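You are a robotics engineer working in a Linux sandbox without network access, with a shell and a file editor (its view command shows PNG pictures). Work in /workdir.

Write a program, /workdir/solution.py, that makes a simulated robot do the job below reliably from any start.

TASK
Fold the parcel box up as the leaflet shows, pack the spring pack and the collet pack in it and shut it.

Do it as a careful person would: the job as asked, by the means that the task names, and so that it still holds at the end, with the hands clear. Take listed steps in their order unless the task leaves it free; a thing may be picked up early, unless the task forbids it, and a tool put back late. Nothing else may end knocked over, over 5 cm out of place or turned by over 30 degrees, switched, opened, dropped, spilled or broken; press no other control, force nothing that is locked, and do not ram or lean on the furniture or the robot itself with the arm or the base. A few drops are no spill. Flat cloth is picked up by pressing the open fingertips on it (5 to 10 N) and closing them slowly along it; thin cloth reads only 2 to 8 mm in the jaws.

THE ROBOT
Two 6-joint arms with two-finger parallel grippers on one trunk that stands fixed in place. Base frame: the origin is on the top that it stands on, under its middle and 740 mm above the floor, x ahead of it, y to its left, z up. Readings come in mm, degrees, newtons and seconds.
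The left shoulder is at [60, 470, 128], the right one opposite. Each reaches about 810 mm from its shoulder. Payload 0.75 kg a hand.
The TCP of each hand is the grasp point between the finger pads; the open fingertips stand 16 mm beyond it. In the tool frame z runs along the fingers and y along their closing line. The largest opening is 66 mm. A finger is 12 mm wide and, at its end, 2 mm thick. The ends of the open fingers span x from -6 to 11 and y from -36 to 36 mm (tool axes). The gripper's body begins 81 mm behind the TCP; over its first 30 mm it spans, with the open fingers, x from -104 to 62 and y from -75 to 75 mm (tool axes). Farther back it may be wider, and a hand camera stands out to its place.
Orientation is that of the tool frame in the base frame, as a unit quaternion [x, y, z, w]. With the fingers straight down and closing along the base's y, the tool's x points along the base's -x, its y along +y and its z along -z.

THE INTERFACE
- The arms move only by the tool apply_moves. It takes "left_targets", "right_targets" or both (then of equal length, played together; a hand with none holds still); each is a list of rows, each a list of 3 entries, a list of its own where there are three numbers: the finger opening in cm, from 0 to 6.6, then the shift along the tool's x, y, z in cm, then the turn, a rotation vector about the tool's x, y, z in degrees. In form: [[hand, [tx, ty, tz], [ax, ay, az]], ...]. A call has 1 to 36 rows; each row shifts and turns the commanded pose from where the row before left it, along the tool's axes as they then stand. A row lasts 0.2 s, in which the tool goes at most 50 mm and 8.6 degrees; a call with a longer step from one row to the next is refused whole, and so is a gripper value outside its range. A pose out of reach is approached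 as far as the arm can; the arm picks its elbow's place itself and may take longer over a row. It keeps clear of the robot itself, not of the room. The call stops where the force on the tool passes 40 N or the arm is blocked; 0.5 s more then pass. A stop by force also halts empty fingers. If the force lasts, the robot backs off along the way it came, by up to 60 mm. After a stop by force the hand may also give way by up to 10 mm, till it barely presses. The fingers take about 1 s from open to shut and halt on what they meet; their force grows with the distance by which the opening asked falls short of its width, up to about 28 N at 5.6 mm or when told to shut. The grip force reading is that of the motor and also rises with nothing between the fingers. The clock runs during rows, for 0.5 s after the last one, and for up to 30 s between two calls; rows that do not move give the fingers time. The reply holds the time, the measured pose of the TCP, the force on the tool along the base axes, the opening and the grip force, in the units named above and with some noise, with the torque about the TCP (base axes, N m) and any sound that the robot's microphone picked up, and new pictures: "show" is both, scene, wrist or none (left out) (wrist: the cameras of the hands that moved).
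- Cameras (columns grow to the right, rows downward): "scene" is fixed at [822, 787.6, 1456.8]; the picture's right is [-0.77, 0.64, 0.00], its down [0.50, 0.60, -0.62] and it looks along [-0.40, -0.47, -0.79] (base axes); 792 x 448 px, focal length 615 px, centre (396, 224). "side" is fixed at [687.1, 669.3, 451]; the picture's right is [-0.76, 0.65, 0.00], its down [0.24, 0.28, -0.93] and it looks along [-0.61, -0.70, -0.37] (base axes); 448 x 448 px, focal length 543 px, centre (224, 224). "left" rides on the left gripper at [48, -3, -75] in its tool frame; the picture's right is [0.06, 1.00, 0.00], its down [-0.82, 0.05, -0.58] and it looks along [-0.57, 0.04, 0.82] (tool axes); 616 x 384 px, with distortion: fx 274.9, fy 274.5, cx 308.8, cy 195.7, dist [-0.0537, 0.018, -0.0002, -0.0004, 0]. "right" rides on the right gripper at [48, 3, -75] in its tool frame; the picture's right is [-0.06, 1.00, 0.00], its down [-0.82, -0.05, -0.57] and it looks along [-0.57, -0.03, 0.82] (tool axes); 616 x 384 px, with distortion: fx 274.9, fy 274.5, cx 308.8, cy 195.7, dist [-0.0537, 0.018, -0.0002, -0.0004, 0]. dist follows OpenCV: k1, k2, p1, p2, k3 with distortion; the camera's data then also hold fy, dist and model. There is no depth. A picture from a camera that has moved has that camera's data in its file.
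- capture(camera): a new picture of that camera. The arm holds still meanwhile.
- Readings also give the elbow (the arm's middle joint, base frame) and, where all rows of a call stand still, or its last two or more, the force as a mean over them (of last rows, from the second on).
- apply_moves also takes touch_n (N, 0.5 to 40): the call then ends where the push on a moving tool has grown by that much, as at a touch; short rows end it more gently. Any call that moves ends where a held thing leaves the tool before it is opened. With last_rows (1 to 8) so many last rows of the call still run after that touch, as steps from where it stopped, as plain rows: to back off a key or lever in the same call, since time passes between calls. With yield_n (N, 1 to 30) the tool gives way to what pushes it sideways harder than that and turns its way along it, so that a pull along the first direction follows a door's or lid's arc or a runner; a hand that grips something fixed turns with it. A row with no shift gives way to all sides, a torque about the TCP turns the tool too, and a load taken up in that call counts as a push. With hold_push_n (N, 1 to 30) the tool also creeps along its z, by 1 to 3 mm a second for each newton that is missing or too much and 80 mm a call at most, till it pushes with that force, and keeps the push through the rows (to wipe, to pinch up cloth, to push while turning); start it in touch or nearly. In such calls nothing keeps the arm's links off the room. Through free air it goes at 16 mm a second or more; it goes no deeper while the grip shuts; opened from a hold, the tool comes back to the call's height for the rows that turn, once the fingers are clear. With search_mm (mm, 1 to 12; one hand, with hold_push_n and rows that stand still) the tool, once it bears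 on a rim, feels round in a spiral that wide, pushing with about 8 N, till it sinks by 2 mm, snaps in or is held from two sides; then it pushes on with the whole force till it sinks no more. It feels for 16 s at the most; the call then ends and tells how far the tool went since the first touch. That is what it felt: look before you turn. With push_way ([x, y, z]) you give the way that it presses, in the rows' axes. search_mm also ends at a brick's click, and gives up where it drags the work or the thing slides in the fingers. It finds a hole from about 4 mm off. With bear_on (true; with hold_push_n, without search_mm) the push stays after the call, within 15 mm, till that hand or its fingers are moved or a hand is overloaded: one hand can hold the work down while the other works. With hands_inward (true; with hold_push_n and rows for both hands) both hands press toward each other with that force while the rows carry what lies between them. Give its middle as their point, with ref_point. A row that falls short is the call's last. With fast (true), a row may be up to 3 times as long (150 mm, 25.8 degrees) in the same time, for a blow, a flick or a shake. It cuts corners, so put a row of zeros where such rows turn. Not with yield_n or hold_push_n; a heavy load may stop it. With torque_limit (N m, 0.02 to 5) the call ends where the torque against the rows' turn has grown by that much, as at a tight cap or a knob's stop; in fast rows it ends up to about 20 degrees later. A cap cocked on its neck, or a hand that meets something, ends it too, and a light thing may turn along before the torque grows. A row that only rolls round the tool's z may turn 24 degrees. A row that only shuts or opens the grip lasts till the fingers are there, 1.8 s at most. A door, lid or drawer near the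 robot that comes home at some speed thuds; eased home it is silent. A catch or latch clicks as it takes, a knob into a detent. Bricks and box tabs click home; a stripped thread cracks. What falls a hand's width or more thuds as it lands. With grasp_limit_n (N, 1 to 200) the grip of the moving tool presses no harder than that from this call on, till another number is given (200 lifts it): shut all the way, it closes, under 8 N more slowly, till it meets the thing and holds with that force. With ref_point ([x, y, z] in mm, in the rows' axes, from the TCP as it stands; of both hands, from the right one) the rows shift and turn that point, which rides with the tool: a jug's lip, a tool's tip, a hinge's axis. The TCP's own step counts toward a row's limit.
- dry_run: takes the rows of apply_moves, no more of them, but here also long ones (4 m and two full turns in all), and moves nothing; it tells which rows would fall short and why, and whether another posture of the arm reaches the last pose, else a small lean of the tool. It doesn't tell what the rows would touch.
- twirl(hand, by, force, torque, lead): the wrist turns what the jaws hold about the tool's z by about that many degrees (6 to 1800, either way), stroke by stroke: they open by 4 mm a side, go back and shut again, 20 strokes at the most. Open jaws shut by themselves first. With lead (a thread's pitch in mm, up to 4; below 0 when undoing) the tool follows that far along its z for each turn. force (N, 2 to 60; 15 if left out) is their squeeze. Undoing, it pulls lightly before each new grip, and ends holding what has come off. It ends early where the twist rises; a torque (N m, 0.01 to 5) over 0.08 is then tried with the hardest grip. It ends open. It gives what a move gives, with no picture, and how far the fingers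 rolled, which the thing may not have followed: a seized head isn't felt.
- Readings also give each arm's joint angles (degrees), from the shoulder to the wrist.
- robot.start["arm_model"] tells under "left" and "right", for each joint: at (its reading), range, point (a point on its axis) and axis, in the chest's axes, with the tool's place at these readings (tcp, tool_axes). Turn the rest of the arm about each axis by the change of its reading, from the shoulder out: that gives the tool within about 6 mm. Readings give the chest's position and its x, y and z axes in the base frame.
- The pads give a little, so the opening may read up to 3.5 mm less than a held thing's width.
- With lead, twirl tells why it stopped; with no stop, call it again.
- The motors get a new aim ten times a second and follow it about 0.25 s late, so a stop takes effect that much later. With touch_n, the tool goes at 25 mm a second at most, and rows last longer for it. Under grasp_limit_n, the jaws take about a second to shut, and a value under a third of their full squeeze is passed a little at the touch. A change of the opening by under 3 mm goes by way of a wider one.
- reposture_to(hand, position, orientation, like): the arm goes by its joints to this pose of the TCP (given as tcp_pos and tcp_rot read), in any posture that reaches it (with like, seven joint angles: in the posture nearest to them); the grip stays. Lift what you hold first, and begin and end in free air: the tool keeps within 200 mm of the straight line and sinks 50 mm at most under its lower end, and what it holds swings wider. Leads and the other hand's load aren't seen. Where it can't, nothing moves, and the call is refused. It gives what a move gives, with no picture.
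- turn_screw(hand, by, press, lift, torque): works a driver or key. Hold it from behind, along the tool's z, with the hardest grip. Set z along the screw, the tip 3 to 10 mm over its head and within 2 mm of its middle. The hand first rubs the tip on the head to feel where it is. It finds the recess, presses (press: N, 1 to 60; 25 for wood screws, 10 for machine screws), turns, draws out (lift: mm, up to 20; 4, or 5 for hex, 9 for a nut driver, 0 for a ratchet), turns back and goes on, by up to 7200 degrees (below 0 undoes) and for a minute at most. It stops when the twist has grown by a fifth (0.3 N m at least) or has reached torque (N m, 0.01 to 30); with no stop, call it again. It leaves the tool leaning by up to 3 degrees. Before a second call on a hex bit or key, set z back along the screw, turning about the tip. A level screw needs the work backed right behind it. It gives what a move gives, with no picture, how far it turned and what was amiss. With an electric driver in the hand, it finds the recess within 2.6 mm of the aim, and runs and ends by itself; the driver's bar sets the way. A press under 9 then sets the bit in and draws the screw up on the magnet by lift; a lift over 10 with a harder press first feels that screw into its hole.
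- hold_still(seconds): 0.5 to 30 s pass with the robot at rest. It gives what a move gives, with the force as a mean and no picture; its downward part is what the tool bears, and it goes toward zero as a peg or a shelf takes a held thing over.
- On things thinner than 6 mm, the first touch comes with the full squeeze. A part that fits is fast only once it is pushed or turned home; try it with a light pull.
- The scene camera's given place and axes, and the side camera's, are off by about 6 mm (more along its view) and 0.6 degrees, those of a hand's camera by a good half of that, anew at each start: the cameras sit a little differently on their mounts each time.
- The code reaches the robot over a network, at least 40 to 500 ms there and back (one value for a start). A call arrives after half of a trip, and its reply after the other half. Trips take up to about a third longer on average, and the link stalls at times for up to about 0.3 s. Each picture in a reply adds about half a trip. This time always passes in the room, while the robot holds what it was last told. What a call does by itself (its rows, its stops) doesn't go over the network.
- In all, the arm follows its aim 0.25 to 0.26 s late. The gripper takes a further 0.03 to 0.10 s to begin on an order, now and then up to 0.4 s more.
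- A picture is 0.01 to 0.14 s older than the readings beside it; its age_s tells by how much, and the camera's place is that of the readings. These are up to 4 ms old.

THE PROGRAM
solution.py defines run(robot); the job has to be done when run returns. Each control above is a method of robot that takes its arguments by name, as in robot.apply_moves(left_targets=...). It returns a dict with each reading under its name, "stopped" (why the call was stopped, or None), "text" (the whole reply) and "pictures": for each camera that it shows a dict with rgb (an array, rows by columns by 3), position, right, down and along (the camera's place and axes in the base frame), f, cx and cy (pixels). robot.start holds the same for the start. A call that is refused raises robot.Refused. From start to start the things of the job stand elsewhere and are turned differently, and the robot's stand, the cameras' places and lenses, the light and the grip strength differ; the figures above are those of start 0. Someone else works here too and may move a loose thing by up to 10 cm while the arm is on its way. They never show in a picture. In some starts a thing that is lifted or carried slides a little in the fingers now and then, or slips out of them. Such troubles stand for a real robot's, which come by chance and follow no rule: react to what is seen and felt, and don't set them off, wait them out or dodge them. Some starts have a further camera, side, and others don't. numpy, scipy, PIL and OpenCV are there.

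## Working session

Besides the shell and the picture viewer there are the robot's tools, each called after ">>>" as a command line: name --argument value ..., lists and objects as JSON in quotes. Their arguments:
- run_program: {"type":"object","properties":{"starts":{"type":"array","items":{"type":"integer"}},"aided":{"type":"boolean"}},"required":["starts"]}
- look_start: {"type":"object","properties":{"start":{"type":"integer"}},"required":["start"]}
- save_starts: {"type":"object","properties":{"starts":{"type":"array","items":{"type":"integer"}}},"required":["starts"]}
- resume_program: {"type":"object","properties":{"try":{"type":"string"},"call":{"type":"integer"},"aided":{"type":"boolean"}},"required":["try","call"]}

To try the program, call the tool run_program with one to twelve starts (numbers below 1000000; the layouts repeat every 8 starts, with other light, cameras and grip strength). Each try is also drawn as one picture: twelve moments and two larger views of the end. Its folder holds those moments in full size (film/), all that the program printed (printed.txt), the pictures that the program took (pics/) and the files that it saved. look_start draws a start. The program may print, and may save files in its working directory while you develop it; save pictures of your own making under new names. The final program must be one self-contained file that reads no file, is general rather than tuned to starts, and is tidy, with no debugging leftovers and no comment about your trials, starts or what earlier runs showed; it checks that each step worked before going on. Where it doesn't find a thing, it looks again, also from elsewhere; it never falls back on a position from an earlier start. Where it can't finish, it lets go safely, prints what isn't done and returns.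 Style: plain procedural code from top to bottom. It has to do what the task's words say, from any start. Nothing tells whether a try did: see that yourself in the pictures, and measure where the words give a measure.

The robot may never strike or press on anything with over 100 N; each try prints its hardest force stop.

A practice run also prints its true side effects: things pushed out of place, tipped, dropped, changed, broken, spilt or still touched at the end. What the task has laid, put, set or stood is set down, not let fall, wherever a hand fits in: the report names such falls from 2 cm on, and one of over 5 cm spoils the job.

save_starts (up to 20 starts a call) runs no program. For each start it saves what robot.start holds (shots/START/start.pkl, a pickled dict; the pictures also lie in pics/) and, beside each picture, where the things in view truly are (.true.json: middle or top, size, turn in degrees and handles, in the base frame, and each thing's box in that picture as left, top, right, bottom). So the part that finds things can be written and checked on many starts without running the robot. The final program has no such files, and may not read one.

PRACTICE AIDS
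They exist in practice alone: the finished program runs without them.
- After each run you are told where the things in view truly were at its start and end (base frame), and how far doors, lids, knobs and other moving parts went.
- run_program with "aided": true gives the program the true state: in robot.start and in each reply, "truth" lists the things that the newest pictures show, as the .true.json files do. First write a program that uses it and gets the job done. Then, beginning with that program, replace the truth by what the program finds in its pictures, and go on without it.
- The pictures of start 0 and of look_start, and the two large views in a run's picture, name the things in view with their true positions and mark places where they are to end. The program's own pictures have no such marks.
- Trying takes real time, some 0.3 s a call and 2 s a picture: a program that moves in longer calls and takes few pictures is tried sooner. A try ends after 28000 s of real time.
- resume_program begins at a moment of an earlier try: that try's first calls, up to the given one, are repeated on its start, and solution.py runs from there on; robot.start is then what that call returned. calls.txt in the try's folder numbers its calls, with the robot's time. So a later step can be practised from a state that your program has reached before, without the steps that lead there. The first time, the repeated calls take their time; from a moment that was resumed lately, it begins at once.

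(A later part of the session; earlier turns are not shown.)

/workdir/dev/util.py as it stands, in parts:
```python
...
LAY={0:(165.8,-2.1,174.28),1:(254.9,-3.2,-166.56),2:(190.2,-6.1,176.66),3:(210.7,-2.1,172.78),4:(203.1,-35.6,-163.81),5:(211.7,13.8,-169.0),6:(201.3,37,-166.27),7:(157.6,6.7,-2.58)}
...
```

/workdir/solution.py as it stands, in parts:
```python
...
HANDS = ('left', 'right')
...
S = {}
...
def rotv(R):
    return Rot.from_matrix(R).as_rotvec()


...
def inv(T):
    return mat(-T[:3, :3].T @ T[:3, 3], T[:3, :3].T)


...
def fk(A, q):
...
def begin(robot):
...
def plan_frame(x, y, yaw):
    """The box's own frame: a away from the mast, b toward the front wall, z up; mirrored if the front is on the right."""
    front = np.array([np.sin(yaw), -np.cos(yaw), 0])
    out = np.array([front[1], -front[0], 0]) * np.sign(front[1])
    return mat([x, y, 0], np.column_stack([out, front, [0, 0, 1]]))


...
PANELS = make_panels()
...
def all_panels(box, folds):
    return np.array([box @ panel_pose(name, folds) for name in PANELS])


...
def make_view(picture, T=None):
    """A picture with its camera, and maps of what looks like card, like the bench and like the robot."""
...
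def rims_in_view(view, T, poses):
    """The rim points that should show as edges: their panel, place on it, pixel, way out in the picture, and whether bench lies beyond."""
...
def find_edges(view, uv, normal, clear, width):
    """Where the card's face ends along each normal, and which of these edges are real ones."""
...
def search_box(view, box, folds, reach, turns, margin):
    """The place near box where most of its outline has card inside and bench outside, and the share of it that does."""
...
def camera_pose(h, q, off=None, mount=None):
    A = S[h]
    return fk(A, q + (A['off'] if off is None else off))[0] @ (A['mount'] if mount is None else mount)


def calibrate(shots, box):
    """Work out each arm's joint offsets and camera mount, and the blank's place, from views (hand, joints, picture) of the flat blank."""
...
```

```bash
cd /workdir; cat dev/exp4.py dev/exp5.py dev/exp6.py dev/exp7.py dev/exp8.py; cat dev/mock.py dev/film.py; ls runs/030_start2 runs/021_start2; tail -45 runs/030_start2/solution.py
```

```text
def run(robot):
    start_aided(robot)
    try:
        move({k: [(raised(goal(k), 20), None), (rest_pose(k), 66)] for k in HANDS}, joints=True, free=HANDS)
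        if S['folds']['top'] < 10:
            crease_front()
        roll_front()
    finally:
        dump()


def run(robot):
    start_aided(robot)
    try:
        move({k: [(raised(goal(k), 20), None), (rest_pose(k), 66)] for k in HANDS}, joints=True, free=HANDS)
        roll_front()
    finally:
        dump()


def tipped(angle):
    p = np.array([0, 98.1, 0])
    R = rotm([-np.radians(angle), 0, 0])
    return mat(p - R @ p, R)


def run(robot):
    start_aided(robot)
    try:
        h, k = S['F'], S['K']
        S[h]['grip'] = 0
        B = S['box']
        T = true_pose(h)
        S['folds'].update(chain(90, 180))
        move({k: [(raised(goal(k), 120), None)]})
        x = [-1, 0, 0]
        move({k: [(tool([20, -350, 330], [0, 1, -1.2], x), 66)]}, joints=True, free=[k])
        tilt = lambda t: B @ tipped(t) @ inv(B)
        move({h: [(tilt(t) @ T, 0) for t in range(0, 31, 5)]}, step=8, turn=3, rest=3)
        snap('tipped'); where(h)

        def grasp(t, back, r=22, flap=0):
            return tilt(t) @ flap_grasp('flap', dict(back=back, flap=flap), 0, x, r)
        move({k: [(grasp(30, -3, 75), 66)]}, joints=True, free=[k])
        move({k: [(grasp(30, -3), 66), (grasp(30, -3), 0)]}, rest=4)
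        snap('pinched'); where(k)
        for t0, t1 in ((0, 10), (10, 20), (20, 30)):
            move({h: [(tilt(30 - t) @ T, 0) for t in range(t0, t1 + 1, 5)], k: [(grasp(30 - t, t * 1.5), 0) for t in range(t0, t1 + 1, 5)]}, step=8, turn=3)
            snap(f'back{t1 * 1.5}'); where(k)
        for t0, t1 in ((45, 60), (60, 75), (75, 95), (95, 55)):
            move({k: [(grasp(0, t), 0) for t in np.linspace(t0, t1, 5)]}, step=12, turn=3)
            snap(f'back{t1}'); where(k)
        move({k: [(None, 50)]}, rest=4)
        snap('free')
    finally:
        dump()


def run(robot):
    start_aided(robot)
    try:
        h, k = S['F'], S['K']
        S[h]['grip'] = 0
        S['folds'].update(chain(90, 180))
        if S.get('mock'):
            move({h: [(front_pinch(), 0)], k: [(holding_pose(k, 0, -70, 34), 0)]}, joints=True)
        move({k: [(raised(goal(k), 120), None)]})
        carry_box(h, plan_frame(220, 40, np.pi))
        raise_back()
    finally:
        dump()


def run(robot):
    start_aided(robot)
    try:
        h, k = S['F'], S['K']
        if S.get('mock'):
            S['folds'].update(chain(90, 180))
            move({h: [(rest_pose(h), 0)], k: [(flap_grasp('flap', {}, 0, [-1, 0, 0], 70), 0)]}, joints=True)
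        pack((42, 240), np.radians(4), -33)
        pack((198, 307), np.radians(27), 33)
        shut_lid()
        if S.get('mock'):
            S['folds'].update({'back': 90, 'lid': 62, ('wing', 1): 88, ('wing', -1): 88})
        tuck_flap()
    finally:
        dump()
"""Run solution.py on a kinematic stand-in and print the small clearances of each call."""
import sys,pickle,importlib.util,numpy as np
sys.path.insert(0,'dev')
from util import LAY
from scipy.spatial import cKDTree
from scipy.spatial.transform import Rotation as Rot
sp=importlib.util.spec_from_file_location('sol','solution.py'); M=importlib.util.module_from_spec(sp); sp.loader.exec_module(M)
def boxpts(x0,x1,y0,y1,z0,z1,d=7):
    g=np.stack(np.meshgrid(*[np.linspace(a,b,max(2,int((b-a)/d)+1)) for a,b in((x0,x1),(y0,y1),(z0,z1))],indexing='ij'),-1)
    m=np.ones(g.shape[:3],bool); m[1:-1,1:-1,1:-1]=False; return g[m]
BODY=dict(rail=boxpts(-37,25,-75,75,-104,-76),cam=boxpts(25,62,-22,22,-96,-72),big=np.vstack([boxpts(-110,-55,-22,22,-140,-92),boxpts(-55,-30,-15,15,-130,-105)]),motor=boxpts(-35,35,-35,35,-180,-104),wrist=boxpts(-40,40,-40,40,-235,-180,10))
def fingers(g):
    P=[]
    for z in np.arange(16,-77,-4.):
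        x0,x1=np.interp(-z,[-16,52],[-3,-28]),np.interp(-z,[-16,52],[9,28]); y0=np.interp(-z,[-16,55],[0,6.5]); y1=np.interp(-z,[-16,35,55],[1.5,23,27])
        p=boxpts(x0,x1,y0,y1,z,z,4)+[0,g/2,0]; P+=[p,p*[1,-1,1]]
    return np.unique(np.vstack(P),axis=0)
def cardpts(name):
    import cv2
    poly=np.array(M.PANELS[name][3],np.float32); P=[]
    for a,b in zip(poly,np.roll(poly,1,0)): P+=list(np.linspace(a,b,int(np.linalg.norm(a-b)/3)+2))
    P+=[(x,y) for x in np.arange(poly[:,0].min(),poly[:,0].max(),4) for y in np.arange(poly[:,1].min(),poly[:,1].max(),4) if cv2.pointPolygonTest(poly,(float(x),float(y)),False)>0]
    return cKDTree(np.c_[np.array(P),np.full(len(P),1.5)])
CARD={k:cardpts(k) for k in M.PANELS}
class Refused(Exception): pass
class Robot:
    mock=True; Refused=Refused
    def __init__(s,n,pose=None):
        s.start=pickle.load(open(f'shots/{n}/start.pkl','rb')); s.start['mock']=True; x,y,a=pose or LAY[n%8]; s.box=M.plan_frame(x,y,np.radians(a)); s.folds={}; s.front=n%8==7; s.r=dict(s.start); s.r['pictures']={}; s.n=0; s.t=0
    def apply_moves(s,**k): return s.r
    def hold_still(s,**k): return s.r
R=Robot(int(sys.argv[1]),[float(x) for x in sys.argv[2].split(',')] if len(sys.argv)>2 else None)
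import os
for kv in os.environ.get('FOLDS','').split():
    k,v=kv.split('=')
    for n in M.PANELS:
        if n==k or n[0]==k: R.folds[n]=float(v)
def play(tracks,rest=1,free=(),tag='',**o):
    S=M.S; worst={}; n=len(next(iter(tracks.values()))); R.n+=1; R.t+=.2*(n+rest)+.5
    def put(k,d,lim=12):
        if d<lim: worst[k]=min(worst.get(k,99),d)
    for i in range(n):
        for h in tracks:
            S[h]['goal'],S[h]['grip']=tracks[h][i]; S[h]['q']=S[h]['goal']-S[h]['off']
            m=np.degrees(np.minimum(S[h]['goal']-S[h]['lim'][:,0],S[h]['lim'][:,1]-S[h]['goal']))
            put(f'{h[0]}.j{m.argmin()+1}',m.min(),5)
            if abs(S[h]['goal'][4])<.2: put(f'{h[0]}.wrist-straight',np.degrees(abs(S[h]['goal'][4])))
        if i%2 and i<n-1: continue
        W={}
        for h in M.HANDS:
            T,pts,_=M.fk(S[h],S[h]['goal']); W[h]={p:M.at(T,v) for p,v in dict(BODY,fing=fingers(S[h]['grip'])).items()}
            u=M.unit(pts[4]-pts[3]); e=M.frame(u,[.01,.02,1]); W[h]['arm']=pts[4]+boxpts(-33,33,-33,33,-270,0,14)@e.T
        for p,v in W['left'].items():
            t=cKDTree(v)
            for q,w in W['right'].items(): put(f'l.{p}-r.{q}',t.query(w,distance_upper_bound=15)[0].min())
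        for h in tracks:
            for p,v in W[h].items():
                rr=np.hypot(v[:,0],v[:,1]); put(f'{h[0]}.{p}-mast',min((rr-22).min(),np.hypot(np.maximum(rr-46,0),np.maximum(v[:,2]-75,0)).min()))
                for y in (470,-470): put(f'{h[0]}.{p}-base',np.hypot(np.maximum(np.hypot(v[:,0]-60,v[:,1]-y)-55,0),np.maximum(v[:,2]-170,0)).min())
                if p!='fing': put(f'{h[0]}.{p}-table',v[:,2].min())
                m=(np.abs(v[:,1])<200)&(v[:,2]<215)
                if R.front and m.any(): put(f'{h[0]}.{p}-leaflet',(380+.36*v[m,2]-v[m,0]).min())
                if not R.front: put(f'{h[0]}.{p}-behind',(v[:,0]+70+.36*v[:,2]).min())
                if p in('arm','wrist') and v[:,2].min()>300: continue
                loc=M.at(M.inv(S['box']),v)
                for k,t in CARD.items():
                    if p=='fing' and not sys._getframe(1).f_locals.get('joints'): continue
                    put(f'{h[0]}.{p}-{M.short(k)}',t.query(M.at(M.inv(M.panel_pose(k,S['folds'])),loc),distance_upper_bound=15)[0].min()-1.5,8)
    if os.environ.get('Q'): print(R.n,*[(h[0],np.degrees(S[h]['goal']).round()) for h in tracks])
    if worst: print(R.n,tag or sys._getframe(2).f_code.co_name+':'+str(sys._getframe(2).f_lineno),' '.join(f'{k}={v:.0f}' for k,v in worst.items()))
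    return True
M.play=play; M.pressed=lambda h,T,*a,**k:T; M.settle=lambda *a,**k:None; M.dump=lambda:None
M.run(R); print('calls',R.n,'time',round(R.t))
import sys,pickle,numpy as np,cv2,glob
# usage: film.py run cam[,cam] first last step cols scale
run=sorted(glob.glob(f'runs/*{sys.argv[1]}*'))[-1] if sys.argv[1]!='last' else sorted(glob.glob('runs/*'))[-1]
L=pickle.load(open(run+'/log.pkl','rb'))['log']
cams=sys.argv[2].split(','); a,b,st,cols=[int(x) for x in sys.argv[3:7]]; sc=float(sys.argv[7]) if len(sys.argv)>7 else 1
ims=[]
for i,l in enumerate(L):
    if not a<=i+1<=b: continue
    for c in cams:
        d=(l['r'].get('pictures') or {}).get(c)
        if d is None: continue
        im=d['rgb'][:,:,::-1].copy()
        if c in('left','right'): im=im[::-1,::-1].copy()
        else:
            q=(np.array([215,0,45])-d['position']); q=np.array([q@d['right'],q@d['down'],q@d['along']]); u=d['cx']+d['f']*q[0]/q[2]; v=d['cy']+d['f']*q[1]/q[2]
            k=1.45*q[2]/d['f']; im=cv2.warpAffine(im,np.array([[k,0,308-k*u],[0,k,192-k*v]]),(616,384),flags=cv2.INTER_CUBIC)
        im=cv2.resize(im,None,fx=sc,fy=sc,interpolation=cv2.INTER_AREA)
        cv2.putText(im,f"{i+1} {l['tag']}",(3,14),0,.5,(0,0,255),2); ims.append(im)
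ims=ims[::st]
while len(ims)%cols: ims.append(ims[0]*0)
cv2.imwrite('m.png',np.vstack([np.hstack(ims[i:i+cols]) for i in range(0,len(ims),cols)])); print(run,len(ims))
runs/021_start2:
calls.txt
film.png
log.pkl
printed.txt
solution.py

runs/030_start2:
calls.txt
film.png
log.pkl
printed.txt
solution.py
    if S.get('mock'):
        return
    B = S['box']
    tip = np.array(tip, float) * [1, np.linalg.det(B[:3, :3]), 1]
    g = at(inv(B), at(fk(S[h], S[h]['goal'])[0], tip))
    p = at(inv(B), at(true_pose(h), tip))
    print(f"   {h[0]} at{p} off{p - g} F{np.array(S['last'][h + '_wrist_force']) @ B[:3, :3]} g{S['last'][h + '_grip_width']}")


def start_aided(robot):
    begin(robot)
    S['folds'] = {k: 0.0 for k in PANELS}
    if robot.start.get('mock'):
        S['mock'] = True
        S['box'] = robot.box
        S['folds'].update(robot.folds)
    else:
        for h in HANDS:
            S[h]['off'] = np.radians(CAL[2][h]); resync(h)
            S[h]['grip'] = min(66, robot.start[h + '_grip_width'] + 1) if robot.start[h + '_finger_force'] < 3 else 0
        S['box'] = plan_frame(190.2, -6.1, np.radians(176.66))
        look('start')
    S['F'], S['K'] = HANDS if S['box'][1, 1] > 0 else HANDS[::-1]


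def run(robot):
    start_aided(robot)
    try:
        h = S['F']
        where(h)
        S[h]['grip'] = 0
        T = true_pose(h)
        p = at(T, [3, 0, 16])
        def pose(d, roll=0):
            R = rotm(S['box'][:3, 0] * -np.radians(roll))
            return mat(p + S['box'][:3, :3] @ d - R @ p, R) @ T
        for d, roll in (((0, 0, 0), 4), ((0, 0, 0), 8), ((0, 0, 0), 12), ((0, 0, 0), 0), ((0, 0, 3), 0), ((0, 0, 6), 0), ((0, -4, 3), 0), ((0, 4, 3), 0), ((0, 0, 0), -6), ((0, 0, 0), 0)):
            move({h: [(pose(d, roll), 0)]}, step=3, turn=2, rest=3)
            snap(f'{d}{roll}', 'side'); where(h)
            z = (inv(S['box']) @ true_pose(h))[:3, 2]
            print('   lean', np.degrees(np.arctan2(-z[1], -z[2])).round(1), S['last'][h + '_moment'], S['last']['text'].split('stops so far')[1][25:])
        move({h: [(None, 40)]}, rest=4)
        snap('open', 'side')
    finally:
        dump()
```

```bash
cd /workdir; for r in 018 019 020 021 022 029; do echo "== $r"; head -3 runs/${r}_start2/calls.txt; wc -l runs/${r}_start2/calls.txt; done; sed -n '/^def crease_front/,/^def two_tips/p' runs/020_start2/solution.py | head -80; echo ------; cat runs/020_start2/printed.txt | head -50; echo -----; cat runs/021_start2/printed.txt | head -40; echo; cat runs/029_start2/printed.txt | head -50
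```

```text
== 018
1 0.1 s capture
2 5.2 s apply_moves
3 6.6 s apply_moves
139 runs/018_start2/calls.txt
== 019
1 0.1 s capture
2 5.2 s apply_moves
3 6.6 s apply_moves
115 runs/019_start2/calls.txt
== 020
1 0.1 s capture
2 5.2 s apply_moves
3 6.6 s apply_moves
116 runs/020_start2/calls.txt
== 021
1 0.1 s capture
2 5.2 s apply_moves
3 6.6 s apply_moves
144 runs/021_start2/calls.txt
== 022
1 0.1 s capture
2 5.2 s apply_moves
3 6.6 s apply_moves
162 runs/022_start2/calls.txt
== 029
1 0.1 s capture
2 5.2 s apply_moves
3 6.6 s apply_moves
204 runs/029_start2/calls.txt
def crease_front():
    h, x = S['F'], np.array([-1.0, 0, 0])
    lift_flap(h, 'inner', 0, 51.5, x, holding_pose(S['K'], 0, -30, 27), 9, lambda t: chain(0.1 * t, 0.9 * t), lambda t: chain(0.48 * t, 0.52 * t), 72)
    snap('held'); where(h)
    move({h: [(flap_grasp('inner', chain(38 - 30 * t, 42 + 95 * t), 0, x), 0) for t in np.linspace(0, 1, 9)]}, step=6)
    snap('over'); where(h)
    move({h: [(flap_grasp('inner', chain(8 + 12 * t, 137 - 72 * t), 0, x), 0) for t in np.linspace(0, 1, 6)]}, step=6)
    T = goal(h)
    move({h: [(T, 40)]}, rest=3)
    S['folds'].update(chain(16, 64))
    move({h: [(raised(T, 70), 40)]})
    move({h: [(rest_pose(h), None)]}, joints=True, free=[h])
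    look('creased')


def roll_front():
    h, other, x, out = S['F'], S['K'], np.array([-1.0, 0, 0]), np.array([0, 1.0, 0])
    sign = np.sign(np.cross(-UP, x) @ out)

    def outer(p, lean, gap):
        return tool(p, -tilted(out, lean), x, (3, sign * gap / 2, 16)), gap

    def straddle(angle, height, r=34):
        low = on_panel('front', dict(front=90), 0, height, -1)[0]
        high = on_panel('inner', chain(90, angle), 0, r, -1)[0]
        return outer(low, np.degrees(np.arctan2(high[2] - low[2], low[1] - high[1])), np.linalg.norm(high - low))

    hold = holding_pose(other, 0, -45, 30)
    move({h: [outer([0, 175, 90], 35, 66)], other: [(raised(hold, 90), 0)]}, joints=True, free=HANDS)
    hold_down(other, hold)
    move({h: [outer([0, 168, 12], 35, 66), outer([0, 160, 4], 35, 66)]}, step=12, free=[h])
    for t0, t1 in ((5, 45), (55, 65), (75, 95)):
        move({h: [outer(on_panel('front', dict(front=t), 0, 44, -1)[0], 35 + t / 5, 66) for t in range(t0, t1 + 1, 10)]}, step=6)
        snap(f'front{t1}', 'side'); where(h, (3, sign * 33, 16))
    S['folds'].update(chain(90, 90))
    for angle, height in ((45, 44), (70, 42), (90, 38), (115, 33), (140, 27)):
        move({h: [straddle(angle, height)]}, step=4, turn=3, rest=2)
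        snap(f'roll{angle}', 'side'); where(h)
    T, _ = straddle(180, 21)
    move({h: [(T, 0)]}, step=2, turn=3, rest=4)
    snap('shut', 'side'); where(h)
    S['folds'].update(chain(90, 180))
    move({h: [(T, 40)]}, rest=3)
    move({h: [(raised(T, 60), 40), (rest_pose(h), 66)], other: [(hold, 0), (raised(hold, 90), 0)]})
    move({other: [(rest_pose(other), 66)]}, joints=True, free=HANDS)
    look('front')


def fold_ear(s, e):
    name = 'ear', s, e
    h, other = (S['F'], S['K']) if e > 0 else (S['K'], S['F'])

    def grasp(angle, lift=0):
        P = panel_pose(name, {('side', s): 85, name: angle})
        return tool(at(P, [s * (121 + lift), e * 127, 1.5]), P[:3, :3] @ [-s, 0, 0], P[:3, :3] @ [0, e, 0], (3, 0, 16))

    hold = holding_pose(other, 0, -175 * e, 10)
    move({h: [(grasp(0, 80), 40)], other: [(raised(hold, 90), 50)]}, joints=True, free=HANDS)
    hold_down(other, hold, 15)
    move({h: [(grasp(0), 40), (grasp(0), 0)]}, step=12, rest=3)
    move({h: [(grasp(t), 0) for t in range(8, 145, 8)]}, turn=8)
    snap('over'); where(h)
    move({h: [(grasp(t), 0) for t in range(134, 69, -8)]}, turn=8)
    S['folds'][name] = 69
    move({h: [(grasp(70), 24), (grasp(70), 24), (grasp(70, 80), 24)]})
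    move({other: [(hold, None), (raised(hold, 90), None)]})
    move({h: [(rest_pose(h), None)]}, joints=True, free=[h])
    look('ear')


np.set_printoptions(suppress=True, linewidth=200, precision=1)
CAL = {2: dict(left=[-0.09, 0.29, -0.24, -0.53, 0.84, 1.92], right=[-0.26, -0.63, 0.51, 1.59, -1.09, 2.71])}


SHOWN = {}


def dump():
    pickle.dump(dict(log=S['log'], start=S['robot'].start), open('log.pkl', 'wb'))

------
[1] start (221.8,-22.2,-0.6)  e++=70 e+-=70 e-+=71 e--=70 s+=71 s-=68
[11] lifted (221.8,-22.2,-0.6)  front=12 inner=14 top=38
[13] off (221.8,-22.2,-0.6)  front=4 inner=1 top=16
[15] swept (221.8,-22.2,-0.6)  front=28 inner=12 top=45
[18] held (222.2,-29.0,-0.6)  front=21 inner=8 top=50
   l at[  3.6 147.2  62. ] off[ 0.6  1.8 -0.1] F[ 1.7 -3.4  0.1] g1.7
[20] over (222.2,-10.4,-0.8)  e++=85 e-+=85 front=6 inner=11 top=126
   l at[  3.1 129.1  32.1] off[ 0.1 -3.6  3.9] F[-4.5 11.3  2.7] g1.7
[25] creased (222.0,-23.3,-0.6)  e++=76 e-+=73 inner=1 top=66
-----
[1] start (222.0,-23.3,-0.6)  e++=76 e+-=70 e-+=73 e--=70 front=7 top=66
[8] front45 (222.2,-23.4,-0.5)  front=41 s+=71 s-=67
   l at[  0.7 130.9  28.8] off[ 0.7  2.1 -2.8] F[ 6.7 -5.4 -5.3] g65.9
[10] front65 (222.2,-23.4,-0.5)  front=58
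   l at[  0.9 120.1  37.7] off[ 0.9  3.5 -3.1] F[ 0.1  2.6 -2.6] g65.9
[12] front95 (222.2,-23.4,-0.5)  e++=107 e-+=108 front=90 s+=69 top=51
   l at[ 1.3 96.7 44.3] off[ 1.3  2.5 -1.2] F[-3.  10.1  2.2] g65.9
[14] roll45 (222.2,-23.4,-0.5)  e++=100 e-+=102 front=88 top=47
   l at[ 4.4 85.  66.5] off[1.4 0.5 0.8] F[0.1 1.5 4.8] g49.1
[16] roll70 (222.2,-23.4,-0.5)  e++=111 e-+=113 front=91 s+=72 s-=69 top=59
   l at[ 4.8 79.8 60.2] off[1.8 0.2 1.8] F[-2.8  7.   2.5] g47.7
[18] roll90 (222.2,-23.6,-0.5)  e++=121 e-+=124 front=94 inner=3 s+=76 s-=74 top=65
   l at[ 5.  74.6 57. ] off[ 2.  -3.3  6.8] F[-2.9  6.1  5.3] g46.3
[20] roll115 (222.2,-23.6,-0.5)  e++=126 e-+=129 front=96 inner=7 s+=78 s-=76
   l at[ 5.  73.9 58.1] off[ 2.  -4.8 18.3] F[-5.2 13.8 15.4] g39.7
[22] roll140 (222.2,-23.6,-0.5)  e++=128 e-+=131
   l at[ 5.6 72.2 59.6] off[  2.6 -10.4  29.5] F[-5.8 13.5 24.8] g31.0
[24] shut (222.2,-23.6,-0.5)  e++=114 e-+=117 front=80 inner=2 s+=83 s-=82 top=89
   l at[ 5.7 83.4 58.5] off[ 2.7 -9.8 37. ] F[-7.9 22.  29.8] g0.2
STOP  stopped in row 1 (left hand): the force on the tool passed its limit at 51 N (the readings are from after the stop) (hand on the other arm); the commanded pose is now the measured one []
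[28] front (219.2,-52.3,0.1)  e++=76 e-+=75 front=54 s+=71 top=67

[1] start (219.2,-48.8,-0.6)  e++=90 e+-=70 e-+=90 e--=70 front=89 inner=69 s+=90 s-=90 top=92
   l at[ 1.5 86.8 16. ] off[0. 0. 0.] F[-1.2  4.7  2.2] g21.1
[3] pull6 (219.2,-48.8,-0.6) 
   l at[ 1.5 86.9 15.9] off[-3.1 -4.6  2.2] F[-2.4 -1.7 14.8] g21.2

[5] pull12 (219.2,-48.8,-0.6)  inner=72
   l at[ 1.6 87.2 15.9] off[-6.1 -9.   4.4] F[ -0.6 -10.2  17.7] g20.8

[7] pull18 (219.8,-46.8,-0.6)  top=90
   l at[ 2.3 89.5 15.9] off[ -8.3 -11.5   6.5] F[ -2.  -10.1  18. ] g20.6

[9] pull24 (223.2,-43.0,-0.6)  inner=74
   l at[ 5.5 93.5 15.8] off[ -8.  -12.4   8.6] F[ -1.1 -11.6  19.8] g20.5

[11] pull0 (219.6,-55.6,-0.3) tilt1 inner=105 top=70
   l at[ 1.3 84.7 18.8] off[-0.2 -2.1  2.8] F[-0.8  4.3 -1.6] g11.5

[13] open (219.6,-56.0,-0.2) 
```

```bash
cd /workdir; cat runs/018_start2/printed.txt | head -70; cat runs/030_start2/printed.txt | head -50; tail -12 runs/018_start2/solution.py
```

```text
[1] start (220.8,-22.0,-0.6)  e++=-1 e+-=-1 s+=71
[10] lifted (221.8,-22.4,-0.1)  e++=-1 e+-=-1 s+=71 s-=39
[12] off (221.8,-22.4,-0.1)  e++=-1 e+-=-1 s+=71 s-=15
[14] swept (221.8,-22.2,-0.0)  e++=-1 e+-=-1 s+=71 s-=69
[22] side (223.0,-23.0,-0.6)  e++=-1 e+-=-1 e-+=-1 e--=-1
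[28] over (223.0,-22.7,-0.6)  back=-2 e+-=-1 e-+=142 e--=-1 lid=2 s-=84
   l at[-74.5  65.7  34.3] off[ 1.3 -2.4  1.5] F[ 1.5  0.5 -1.3] g2.2
[33] ear (223.0,-22.7,-0.6)  e++=-1 e+-=-1 e-+=71 e--=-1
[40] over (222.7,-22.6,-0.3)  e++=144 e+-=-1 e-+=71 e--=-1 s+=85
   l at[75.1 69.2 33.2] off[-0.6  1.1  0.5] F[-6.3  9.4 -0.2] g2.1
[45] ear (222.7,-22.7,-0.3)  e++=71 e+-=-1 e-+=71 e--=-1
[51] over (222.6,-22.6,-0.3)  e++=70 e+-=-1 e-+=71 e--=144 s+=71 s-=85
   r at[-74.9 -69.1  33.2] off[ 0.8 -1.   0.4] F[ 0.7 -7.7  0.3] g1.5
[56] ear (222.6,-22.6,-0.3)  e++=70 e+-=-1 e-+=71 e--=70 s+=71 s-=68
[63] over (221.4,-22.6,-0.9)  e++=70 e+-=142 e-+=71 e--=70 front=-1 s+=84 s-=68
   r at[ 74.3 -67.9  33.1] off[-1.4  0.2  0.4] F[-5.  -6.7 -0.8] g1.8
[68] ear (221.8,-22.2,-0.6)  e++=70 e+-=70 e-+=71 e--=70 s+=71 s-=68
[76] lifted (221.8,-22.2,-0.6)  e++=70 e+-=70 e-+=71 e--=70 s+=71 s-=68
[78] off (221.8,-22.2,-0.6)  e++=70 e+-=70 e-+=71 e--=70 s+=71 s-=68
[80] swept (221.8,-22.4,-0.8)  e++=70 e+-=70 e-+=71 e--=70 s+=71 s-=68
[83] held (222.2,-22.4,-0.8)  e++=70 e+-=70 e-+=71 e--=70 s+=71 s-=68
   l at[  3.2 145.8  61.9] off[ 0.2  0.3 -0.1] F[ 3.  -6.5 -1.4] g0.0
[85] over (222.2,-22.4,-0.8)  e++=70 e+-=70 e-+=71 e--=70 s+=71 s-=68
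   l at[  3.3 132.5  28.7] off[ 0.3 -0.2  0.5] F[-3.4 13.7  1.1] g0.0
[90] creased (222.0,-22.3,-0.6)  e++=70 e+-=70 e-+=71 e--=70
[96] front45 (221.8,-22.6,-0.8)  e++=70 e+-=70 e-+=71 s+=71 s-=68
   l at[  0.1 128.7  31.9] off[ 0.1 -0.   0.3] F[ 2.1 -7.3 -3.2] g66.1
[98] front65 (221.8,-22.6,-0.8)  e++=70 e+-=70 e-+=71 s+=71 s-=68
   l at[  0.4 118.2  40.8] off[0.4 1.6 0. ] F[ 0.  -0.3 -0.3] g66.1
[100] front95 (221.8,-22.6,-0.8)  e++=70 e+-=70 e-+=71 s+=71 s-=68
   l at[ 0.6 94.3 45.7] off[0.6 0.  0.2] F[-3.8  5.2  1.5] g66.1
[102] roll45 (221.8,-22.6,-0.8)  e++=70 e+-=70 e-+=71 s+=71 s-=68
   l at[ 3.5 84.2 66.2] off[ 0.5 -0.3  0.4] F[-0.5 -1.   4.1] g49.1
[104] roll70 (221.8,-22.6,-0.8)  e++=70 e+-=70 e-+=71 s+=71 s-=68
   l at[ 3.1 79.8 58.5] off[0.1 0.2 0.1] F[-3.1  6.4 -0.1] g47.0
[106] roll90 (221.8,-22.6,-0.8)  e++=70 e+-=70 e-+=71 s+=71 s-=68
   l at[ 2.7 78.4 50.2] off[-0.3  0.5  0. ] F[-4.1  7.1  0.5] g45.9
[108] roll115 (221.8,-22.6,-0.8)  e++=70 e+-=70 e-+=71 s+=71 s-=68
   l at[ 3.7 79.7 39.9] off[0.7 1.  0.1] F[-2.9  6.2  0.5] g39.7
[110] roll140 (221.8,-22.6,-0.8)  e++=70 e+-=70 e-+=71 s+=71 s-=68
   l at[ 3.3 83.3 30.3] off[0.3 0.7 0.1] F[-3.2  7.2 -1. ] g30.7
[112] shut (221.8,-22.4,-0.8)  e++=70 e+-=70 e-+=71 s+=71 s-=68
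   l at[ 3.  92.9 22. ] off[ 0.  -0.3  0.5] F[-2.8  7.9  0. ] g0.2
[116] front (222.0,-22.0,-0.6)  e++=70 e+-=70 e-+=71 s+=71
[1] start (219.2,-48.8,-0.6)  e+-=70 e--=70 front=89 inner=69 s+=90 s-=90 top=92
   l at[ 1.5 86.8 16. ] off[0. 0. 0.] F[-1.2  4.7  2.2] g21.1
[3] (0, 0, 0)4 (219.2,-52.0,-0.6)  inner=93 top=76
   l at[ 1.4 86.6 16.3] off[-0.  -0.2  0.3] F[ 2.  -3.6  2.2] g15.2
   lean 4.4 [-0.01, 0.11, -0.04] 
[5] (0, 0, 0)8 (219.2,-53.2,-0.6)  inner=107 top=70
   l at[ 1.2 87.4 16.2] off[-0.2  0.6  0.2] F[ 2.5 -5.8  6.1] g11.1
   lean 8.3 [0.57, 0.11, -0.02] 
[7] (0, 0, 0)12 (219.4,-53.2,-0.5) 
   l at[ 1.3 86.7 16.1] off[-0.2 -0.1  0. ] F[ 3.6 -9.6  6.2] g12.5
   lean 12.1 [1.41, 0.03, -0.12] 
[9] (0, 0, 0)0 (219.4,-53.6,-0.3) 
   l at[ 1.4 87.6 14.7] off[-0.1  0.8 -1.4] F[-3.3 11.5  7.2] g10.0
   lean 0.3 [-0.39, 0.03, -0.02] 
[11] (0, 0, 3)0 (218.4,-54.4,-0.3)  top=72
   l at[-0.1 87.4 16.7] off[-1.5  0.6 -2.4] F[ 0.1 -2.  -2.3] g8.4
   lean -0.1 [0.18, -0.03, -0.02] 
[13] (0, 0, 6)0 (218.4,-54.6,-0.3) tilt1 inner=108
   l at[-0.1 87.3 17. ] off[-1.5  0.5 -5.1] F[ 0.4 -0.8 -3.8] g8.4
   lean -0.1 [-0.07, -0.07, 0.04] 
[15] (0, -4, 3)0 (218.8,-57.0,-0.0) 
   l at[ 0.6 84.9 14.7] off[-0.9  2.1 -4.4] F[-2.3  9.3  4.4] g8.4
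   lean -0.3 [-0.02, 0.13, -0.06] 
[17] (0, 4, 3)0 (217.8,-50.4,-0.5) 
   l at[ 0.1 91.5 14.7] off[-1.4  0.7 -4.3] F[  3.2 -10.   -0.5] g8.4
   lean -0.3 [0.21, -0.05, -0.07] 
[19] (0, 0, 0)-6 (218.6,-55.0,-0.5)  inner=101 top=80 heard: click, click
   l at[ 0.9 87.4 14.2] off[-0.5  0.6 -1.8] F[-2.5 10.2  5.9] g9.2
   lean -5.9 [-0.55, 0.01, -0.02] 
[21] (0, 0, 0)0 (218.6,-55.0,-0.5) 
   l at[ 0.8 87.3 13.8] off[-0.6  0.5 -2.2] F[ 2.5 -9.   2.8] g8.3
   lean 0.4 [0.34, 0.01, -0.07] 
[23] open (218.6,-54.6,-0.3) 
        B = S['box']
        if S.get('mock'):
            fold_side(1, plan_frame(225, -25 * np.sign(B[1, 1]), np.pi if B[1, 1] > 0 else 0))
        move({k: [(rest_pose(k), 66)] for k in HANDS}, joints=True, free=HANDS)
        fold_side(-1)
        for e in (1, -1):
            for s in (-1, 1):
                fold_ear(s, e)
        crease_front()
        roll_front()
    finally:
        dump()
```

```bash
cd /workdir; cat > dev/t_show.py <<'E'
import pickle,sys,numpy as np,cv2
s=sys.argv[1]
D=pickle.load(open(f'runs/035_start{s}/log.pkl','rb')); L=D['log']
ims=[]
for l in L:
    for c in ('left','right'):
        p=l['r']['pictures'].get(c)
        if p: ims.append(cv2.resize(p['rgb'][::-1,::-1,::-1],None,fx=.62,fy=.62,interpolation=cv2.INTER_AREA))
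print(len(L),[list(l['r']['pictures']) for l in L])
sc=[D['start']['pictures']['scene']]+[l['r']['pictures']['scene'] for l in L if 'scene' in l['r']['pictures']]
for p in sc: ims.append(cv2.resize(p['rgb'][:,:,::-1],ims[0].shape[1::-1],interpolation=cv2.INTER_AREA))
while len(ims)%4: ims.append(ims[0]*0)
cv2.imwrite('m.png',np.vstack([np.hstack(ims[i:i+4]) for i in range(0,len(ims),4)]))
E
python3 dev/t_show.py 4
```

```text
8 [['scene', 'right', 'left'], [], ['right', 'left'], ['right', 'left'], ['right', 'left'], ['right', 'left'], ['right', 'left'], ['right', 'left']]
```

View /workdir/m.png

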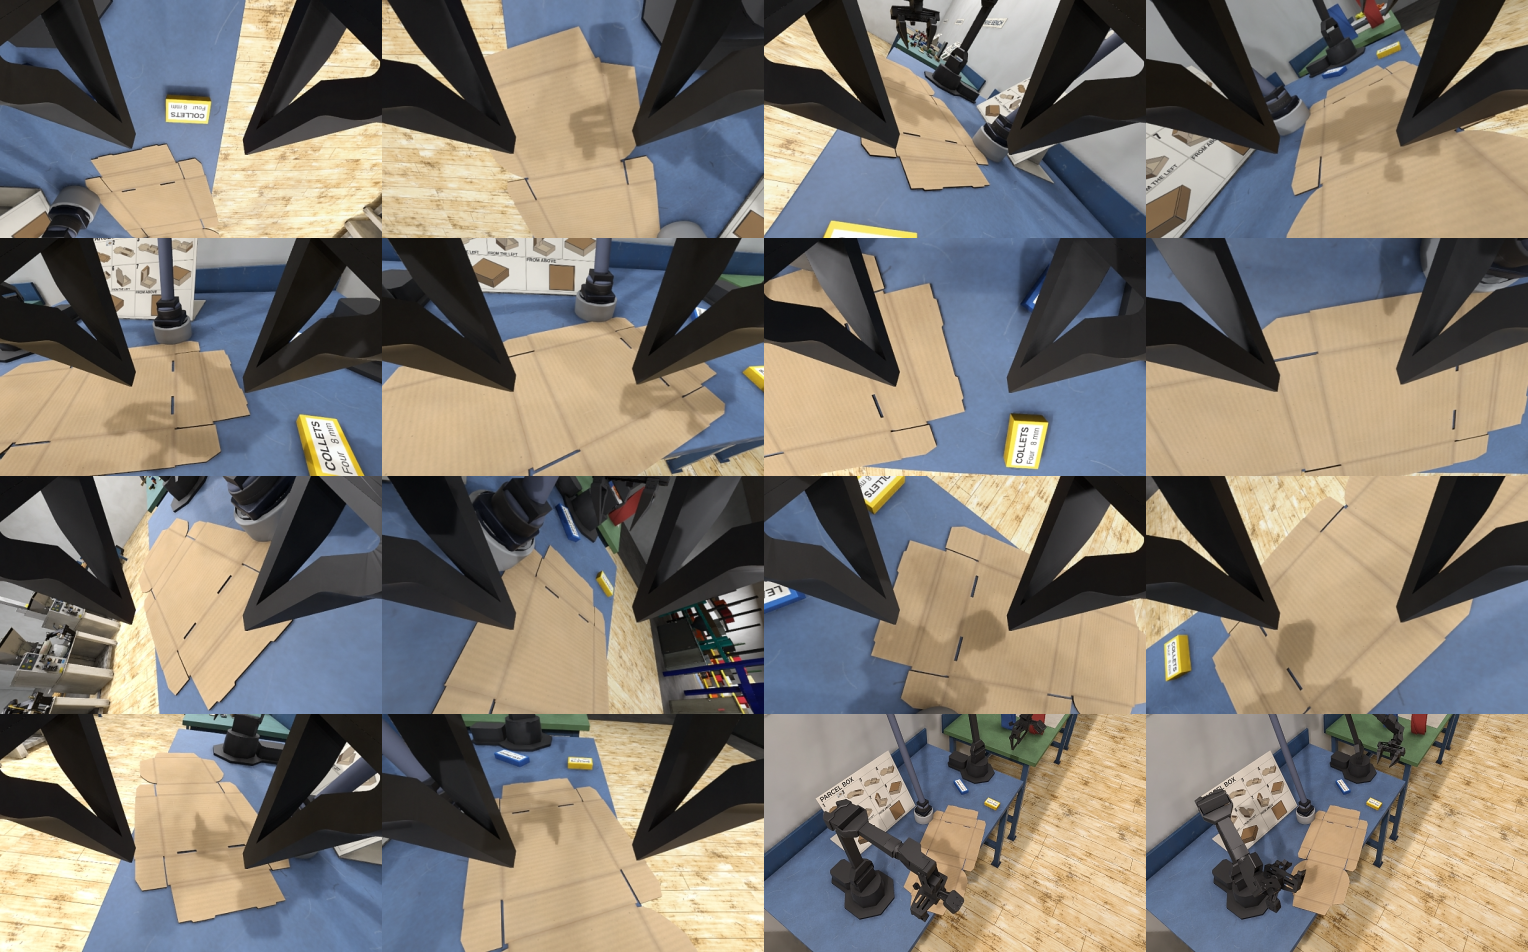

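```bash
cd /workdir; cat > dev/t_cal.py <<'E'
import sys,pickle,importlib.util,numpy as np,time
sys.path.insert(0,'dev')
from util import LAY
sp=importlib.util.spec_from_file_location('sol','solution.py'); M=importlib.util.module_from_spec(sp); sp.loader.exec_module(M)
globals().update({k:getattr(M,k) for k in dir(M) if not k.startswith('__')})
def err(B,T):
    D=inv(T)@B; return np.r_[D[:2,3],np.degrees(np.arctan2(D[1,0],D[0,0]))].round(2)
for s in map(int,sys.argv[1:]):
    D=pickle.load(open(f'runs/035_start{s}/log.pkl','rb')); L=D['log']
    class R: start=D['start']
    begin(R); S['folds']={k:0. for k in PANELS}
    x,y,a=LAY[s%8]; TB=plan_frame(x,y,np.radians(a))
    t=time.time()
    for name,p in (('start',D['start']['pictures']['scene']),('first',L[0]['r']['pictures']['scene'])):
        v=make_view(p)
        res=[search_box(v,plan_frame(210,0,yaw),S['folds'],150,np.arange(-30,31,3),10) for yaw in (np.pi,0)]
        sc,B=max(res,key=lambda r:r[0])
        print(s,name,[round(r[0],2) for r in res],err(B,TB),round(time.time()-t,1))
    shots=[(h,l[h]['q'],l['r']['pictures'][h]) for l in L for h in HANDS if h in l['r']['pictures']]
    print(' mount spread',[np.std([(inv(fk(S[h],q)[0])@make_view(p)['T'])[:3,3] for k,q,p in shots if k==h],0).round(2) for h in HANDS])
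    arms,B,n=calibrate(shots,B)
    np.set_printoptions(precision=2)
    print(' cal',err(B,TB),n,len(S['dbg'][1]),round(time.time()-t,1))
    for h in HANDS: print('  ',h,np.degrees(arms[h][0]),(inv(S[h]['mount'])@arms[h][1])[:3,3],np.degrees(rotv((inv(S[h]['mount'])@arms[h][1])[:3,:3])))
    print('   res',np.abs(S['dbg'][0].fun[:-27].reshape(-1,6)).max(1))
E
python3 dev/t_cal.py 0 1 4 6 7 12 13 15
```

```text
0 start [np.float64(0.64), np.float64(0.45)] [-7.  11.5 -0.3] 0.6
0 first [np.float64(0.85), np.float64(0.52)] [-7.  11.5 -0.3] 1.2
 mount spread [array([0.2, 0.4, 0.2]), array([0.4, 0.4, 0.2])]
 cal [-1.24 -1.26 -0.48] 6 13 5.3
   left [-0.01 -0.24  0.28  1.39 -0.99 -0.02] [-0.14 -1.54  6.48] [-0.09  0.16  0.11]
   right [-1.1  -0.2   0.12  1.81  1.7   0.62] [-3.27  2.31  0.15] [-0.29 -0.21 -0.08]
   res [0.86 1.09 1.55 1.86 1.14 1.12 0.94 1.11 1.18 0.81 0.84 1.53 1.01]
1 start [np.float64(0.62), np.float64(0.31)] [-6.35 -5.47  1.56] 0.5
1 first [np.float64(0.65), np.float64(0.31)] [-6.35 -5.47  1.56] 1.1
 mount spread [array([0.3 , 0.31, 0.16]), array([0.42, 0.6 , 0.34])]
 cal [-5.09  2.29  0.16] 6 14 5.4
   left [-0.32 -0.46  1.    0.74  0.85 -2.76] [-1.01  3.86 -6.06] [ 0.   -0.14 -0.01]
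   right [-0.92 -0.37  0.06  3.54  1.32 -0.55] [ -0.02   1.93 -10.71] [ 0.02 -0.06 -0.06]
   res [2.46 4.34 1.56 3.16 2.77 8.97 1.25 1.31 5.3  2.77 1.17 3.1  2.28 1.59]
4 start [np.float64(0.45), np.float64(0.22)] [-8.23 18.63 -1.19] 0.6
4 first [np.float64(0.51), np.float64(0.25)] [-11.02   9.03  -1.19] 1.1
 mount spread [array([0.36, 0.42, 0.11]), array([0.39, 0.37, 0.36])]
 cal [-2.54 -1.82  0.76] 4 13 5.3
   left [-1.77  0.09 -0.44  3.5   3.16 -0.65] [-1.01  0.68 -1.07] [-0.06 -0.13 -0.06]
   right [ 1.6   0.42 -0.25 -2.99 -0.87 -1.09] [2.23 0.08 6.07] [0.18 0.2  0.07]
   res [ 1.62  0.85  0.64 15.93  2.78  0.9   0.99  1.17  0.78  1.33  0.75  0.85  7.25]
6 start [np.float64(0.85), np.float64(0.59)] [  4.42 -18.58  -1.73] 0.5
6 first [np.float64(0.92), np.float64(0.61)] [  4.42 -18.58  -1.73] 1.1
 mount spread [array([0.24, 0.31, 0.21]), array([0.55, 0.54, 0.28])]
 cal [-8.08 -0.9  -0.24] 5 14 5.2
   left [ 0.39  0.27 -0.67  0.02  2.2  -2.13] [ 0.93 -2.15 -0.67] [-0.16  0.11  0.13]
   right [ 1.98 -0.33  0.64 -4.95  0.56 -2.19] [ 1.38 -1.72  6.8 ] [-0.08  0.05 -0.05]
   res [ 2.69  3.33  1.1   2.58  2.27  1.83  1.24 11.86  1.67 47.77  1.07  1.73  1.09  3.6 ]
7 start [np.float64(0.35), np.float64(0.83)] [12.69  6.14  0.42] 0.5
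7 first [np.float64(0.36), np.float64(0.83)] [12.69  6.14  0.42] 1.0
 mount spread [array([0.37, 0.44, 0.23]), array([0.45, 0.5 , 0.38])]
 cal [-2.64 -2.82  0.03] 6 13 5.1
   left [ 0.67 -0.19  0.39 -2.13  0.24  1.63] [8.25 0.09 0.08] [0.05 0.19 0.02]
   right [-0.89  0.04 -0.19  2.76  1.24  3.72] [ 3.62  1.73 -0.24] [ 0.36 -0.01  0.04]
   res [0.81 3.99 6.3  0.41 1.89 1.53 1.1  3.71 2.95 1.09 1.1  0.72 1.61]
12 start [np.float64(0.47), np.float64(0.24)] [-1.42  6.24 -1.19] 0.5
12 first [np.float64(0.57), np.float64(0.27)] [-1.42  6.24 -1.19] 1.1
 mount spread [array([0.37, 0.44, 0.26]), array([0.51, 0.52, 0.29])]
 cal [-1.56 -0.74  0.85] 5 13 5.3
   left [-1.83 -0.2  -0.1   3.41  3.03 -0.03] [ 1.72  1.09 -0.34] [ 0.15 -0.   -0.02]
   right [ 1.68  0.44 -0.42 -3.04 -0.87 -1.12] [-3.01  0.98 -7.79] [0.27 0.33 0.21]
   res [ 0.63 42.55 16.05  2.28  0.92  0.95  0.57  0.95  0.62  0.76  0.96  1.48  1.47]
13 start [np.float64(0.51), np.float64(0.35)] [-0.49  6.41  1.  ] 0.5
13 first [np.float64(0.55), np.float64(0.35)] [-0.49  6.41  1.  ] 1.0
 mount spread [array([0.33, 0.5 , 0.13]), array([0.5 , 0.52, 0.23])]
 cal [-6.23 -1.37  0.07] 6 14 5.0
   left [-0.01  0.14  0.16  0.44  1.26 -0.73] [-0.59  0.53 -1.27] [0.14 0.16 0.14]
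   right [ 0.7   0.1   0.46 -2.2   0.65 -3.7 ] [4.26 1.37 0.72] [ 0.41 -0.04 -0.16]
   res [2.2  1.63 2.3  1.19 1.96 1.33 2.67 2.16 2.82 5.66 5.35 2.46 1.41 4.98]
15 start [np.float64(0.29), np.float64(0.62)] [ -8.19 -12.94   0.42] 0.5
15 first [np.float64(0.29), np.float64(0.62)] [ -8.19 -12.94   0.42] 1.0
 mount spread [array([0.33, 0.37, 0.17]), array([0.41, 0.37, 0.22])]
 cal [-2.53 -2.14  0.05] 6 13 5.1
   left [ 0.68 -0.16  0.25 -2.14  0.29  1.44] [-2.34  1.94 -1.54] [-0.11  0.   -0.02]
   right [-0.93 -0.03 -0.07  2.73  1.2   3.95] [ 3.6  -2.82  1.99] [ 0.1  -0.16 -0.06]
   res [1.31 1.71 1.52 0.55 1.36 1.   2.1  0.74 3.59 1.36 1.21 1.19 0.75]
```

```bash
cd /workdir; cat > dev/t_lib.py <<'E'
import sys,pickle,importlib.util,numpy as np,time,cv2,glob
sys.path.insert(0,'dev')
from util import LAY
sp=importlib.util.spec_from_file_location('sol','solution.py'); M=importlib.util.module_from_spec(sp); sp.loader.exec_module(M)
globals().update({k:getattr(M,k) for k in dir(M) if not k.startswith('__')})
def err(B,T):
    D=inv(T)@B; return np.r_[D[:2,3],np.degrees(np.arctan2(D[1,0],D[0,0]))].round(2)
def load(run):
    D=pickle.load(open(glob.glob(f'runs/{run}*/log.pkl')[0] if '_' not in run else f'runs/{run}/log.pkl','rb'))
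    class R: start=D['start']
    begin(R); S['folds']={k:0. for k in PANELS}
    return D['log']
def overlay(p,T,box,folds,sc=1,flip=True):
    v=make_view(p,T); im=cv2.resize(p['rgb'][:,:,::-1],None,fx=sc,fy=sc,interpolation=cv2.INTER_CUBIC if sc>=1 else cv2.INTER_AREA)
    panel,local,uv,n,clear=rims_in_view(v,T,all_panels(box,folds))
    f,real=find_edges(v,uv,n,clear,2)
    for u,r in zip(uv,real):
        if np.abs(u).max()<2000: cv2.circle(im,tuple(np.int32(((u+.5)*sc-.5)*16)),14,(0,200,0) if r else (0,0,255),-1,cv2.LINE_AA,4)
    return im[::-1,::-1].copy() if flip else im
def sheet(ims,cols,name='m.png'):
    h=max(i.shape[0] for i in ims); w=max(i.shape[1] for i in ims)
    ims=[cv2.copyMakeBorder(i,0,h-i.shape[0],0,w-i.shape[1],0) for i in ims]
    while len(ims)%cols: ims.append(ims[0]*0)
    cv2.imwrite(name,np.vstack([np.hstack(ims[i:i+cols]) for i in range(0,len(ims),cols)]))
E
cat > dev/t_ov.py <<'E'
exec(open('dev/t_lib.py').read())
s=int(sys.argv[1]); L=load(f'035_start{s}')
x,y,a=LAY[s%8]; TB=plan_frame(x,y,np.radians(a))
shots=[(h,l[h]['q'],l['r']['pictures'][h]) for l in L for h in HANDS if h in l['r']['pictures']]
arms,B,n=calibrate(shots,TB)
np.set_printoptions(precision=2)
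print(err(B,TB))
for h,q,T,Lc in S['dbg'][1]:
    D=inv(B@T)@camera_pose(h,q,*arms[h]); print(h,np.degrees(q).round(),D[:3,3],np.degrees(rotv(D[:3,:3])),np.abs(Lc@np.r_[D[:3,3],rotv(D[:3,:3])]).max().round(1))
sheet([overlay(p,camera_pose(h,q,*arms[h]),B,S['folds'],.8) for h,q,p in shots][:12],3)
print([ (t['name'],t['centre']) for t in (L[-1]['r'].get('truth') or [])][:3])
E
python3 dev/t_ov.py 6; python3 - <<'E'
import json
for s in (1,5,6,2):
    for t in json.load(open(f'/workdir/shots/{s}/pics/000_scene.true.json')):
        if t['name']=='parcel box': print(s,t)
E
```

```text
[-7.86 -0.67 -0.23]
left [-21. -24. 144.  57.  90.  50.] [-0.68  0.18 -1.42] [-0.   -0.12  0.14] 2.5
right [-21. -24. 144.  57.  90.  50.] [ 3.51  1.48 -0.03] [ 0.22 -0.53 -0.08] 3.6
left [ 23.   3. 115.  33.  87. -85.] [ 0.89 -0.59  0.46] [-0.09 -0.12 -0.06] 0.8
right [ 23.   3. 115.  33.  87. -85.] [-0.42 -0.51 -0.06] [ 0.08  0.09 -0.04] 2.0
left [  46.   16.   81.   15.   86. -128.] [-0.64 -0.03  0.72] [ 0.02 -0.01  0.01] 2.1
right [  46.   16.   81.   15.   86. -128.] [-0.21  0.29  0.74] [ 0.07  0.09 -0.09] 1.7
left [108.   1. 124. -50.  75. -54.] [0.01 0.71 0.38] [ 0.16  0.05 -0.04] 1.2
right [108.   1. 124. -50.  75. -54.] [ 3.54 -0.44  0.03] [-0.04 -1.06  0.18] 13.7
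left [114.  -7. 128. -53.  71.  24.] [-0.58 -0.57 -0.45] [-0.13  0.11 -0.05] 1.5
right [114.  -7. 128. -53.  71.  24.] [ 22.77  47.1  -33.68] [ 4.24 -2.33 -0.3 ] 42.1
left [ 63.  -8. 118.  30.  55.  72.] [0.42 0.58 0.15] [ 0.11  0.   -0.04] 1.0
right [ 63.  -8. 118.  30.  56.  72.] [-1.71 -0.87 -0.  ] [-0.24  0.15 -0.03] 2.4
left [ 55. -11. 111.   6.  72. -36.] [-0.71 -0.51 -0.31] [-0.04  0.12  0.1 ] 1.1
right [ 55. -11. 111.   6.  72. -36.] [22.14 35.97 31.78] [ 1.56 -2.99 -0.98] 7.9Traceback (most recent call last):
  File "/workdir/dev/t_ov.py", line 11, in <module>
    print([ (t['name'],t['centre']) for t in (L[-1]['r'].get('truth') or [])][:3])
                       ~^^^^^^^^^^
KeyError: 'centre'
Traceback (most recent call last):
  File "<stdin>", line 4, in <module>
TypeError: string indices must be integers, not 'str'
```

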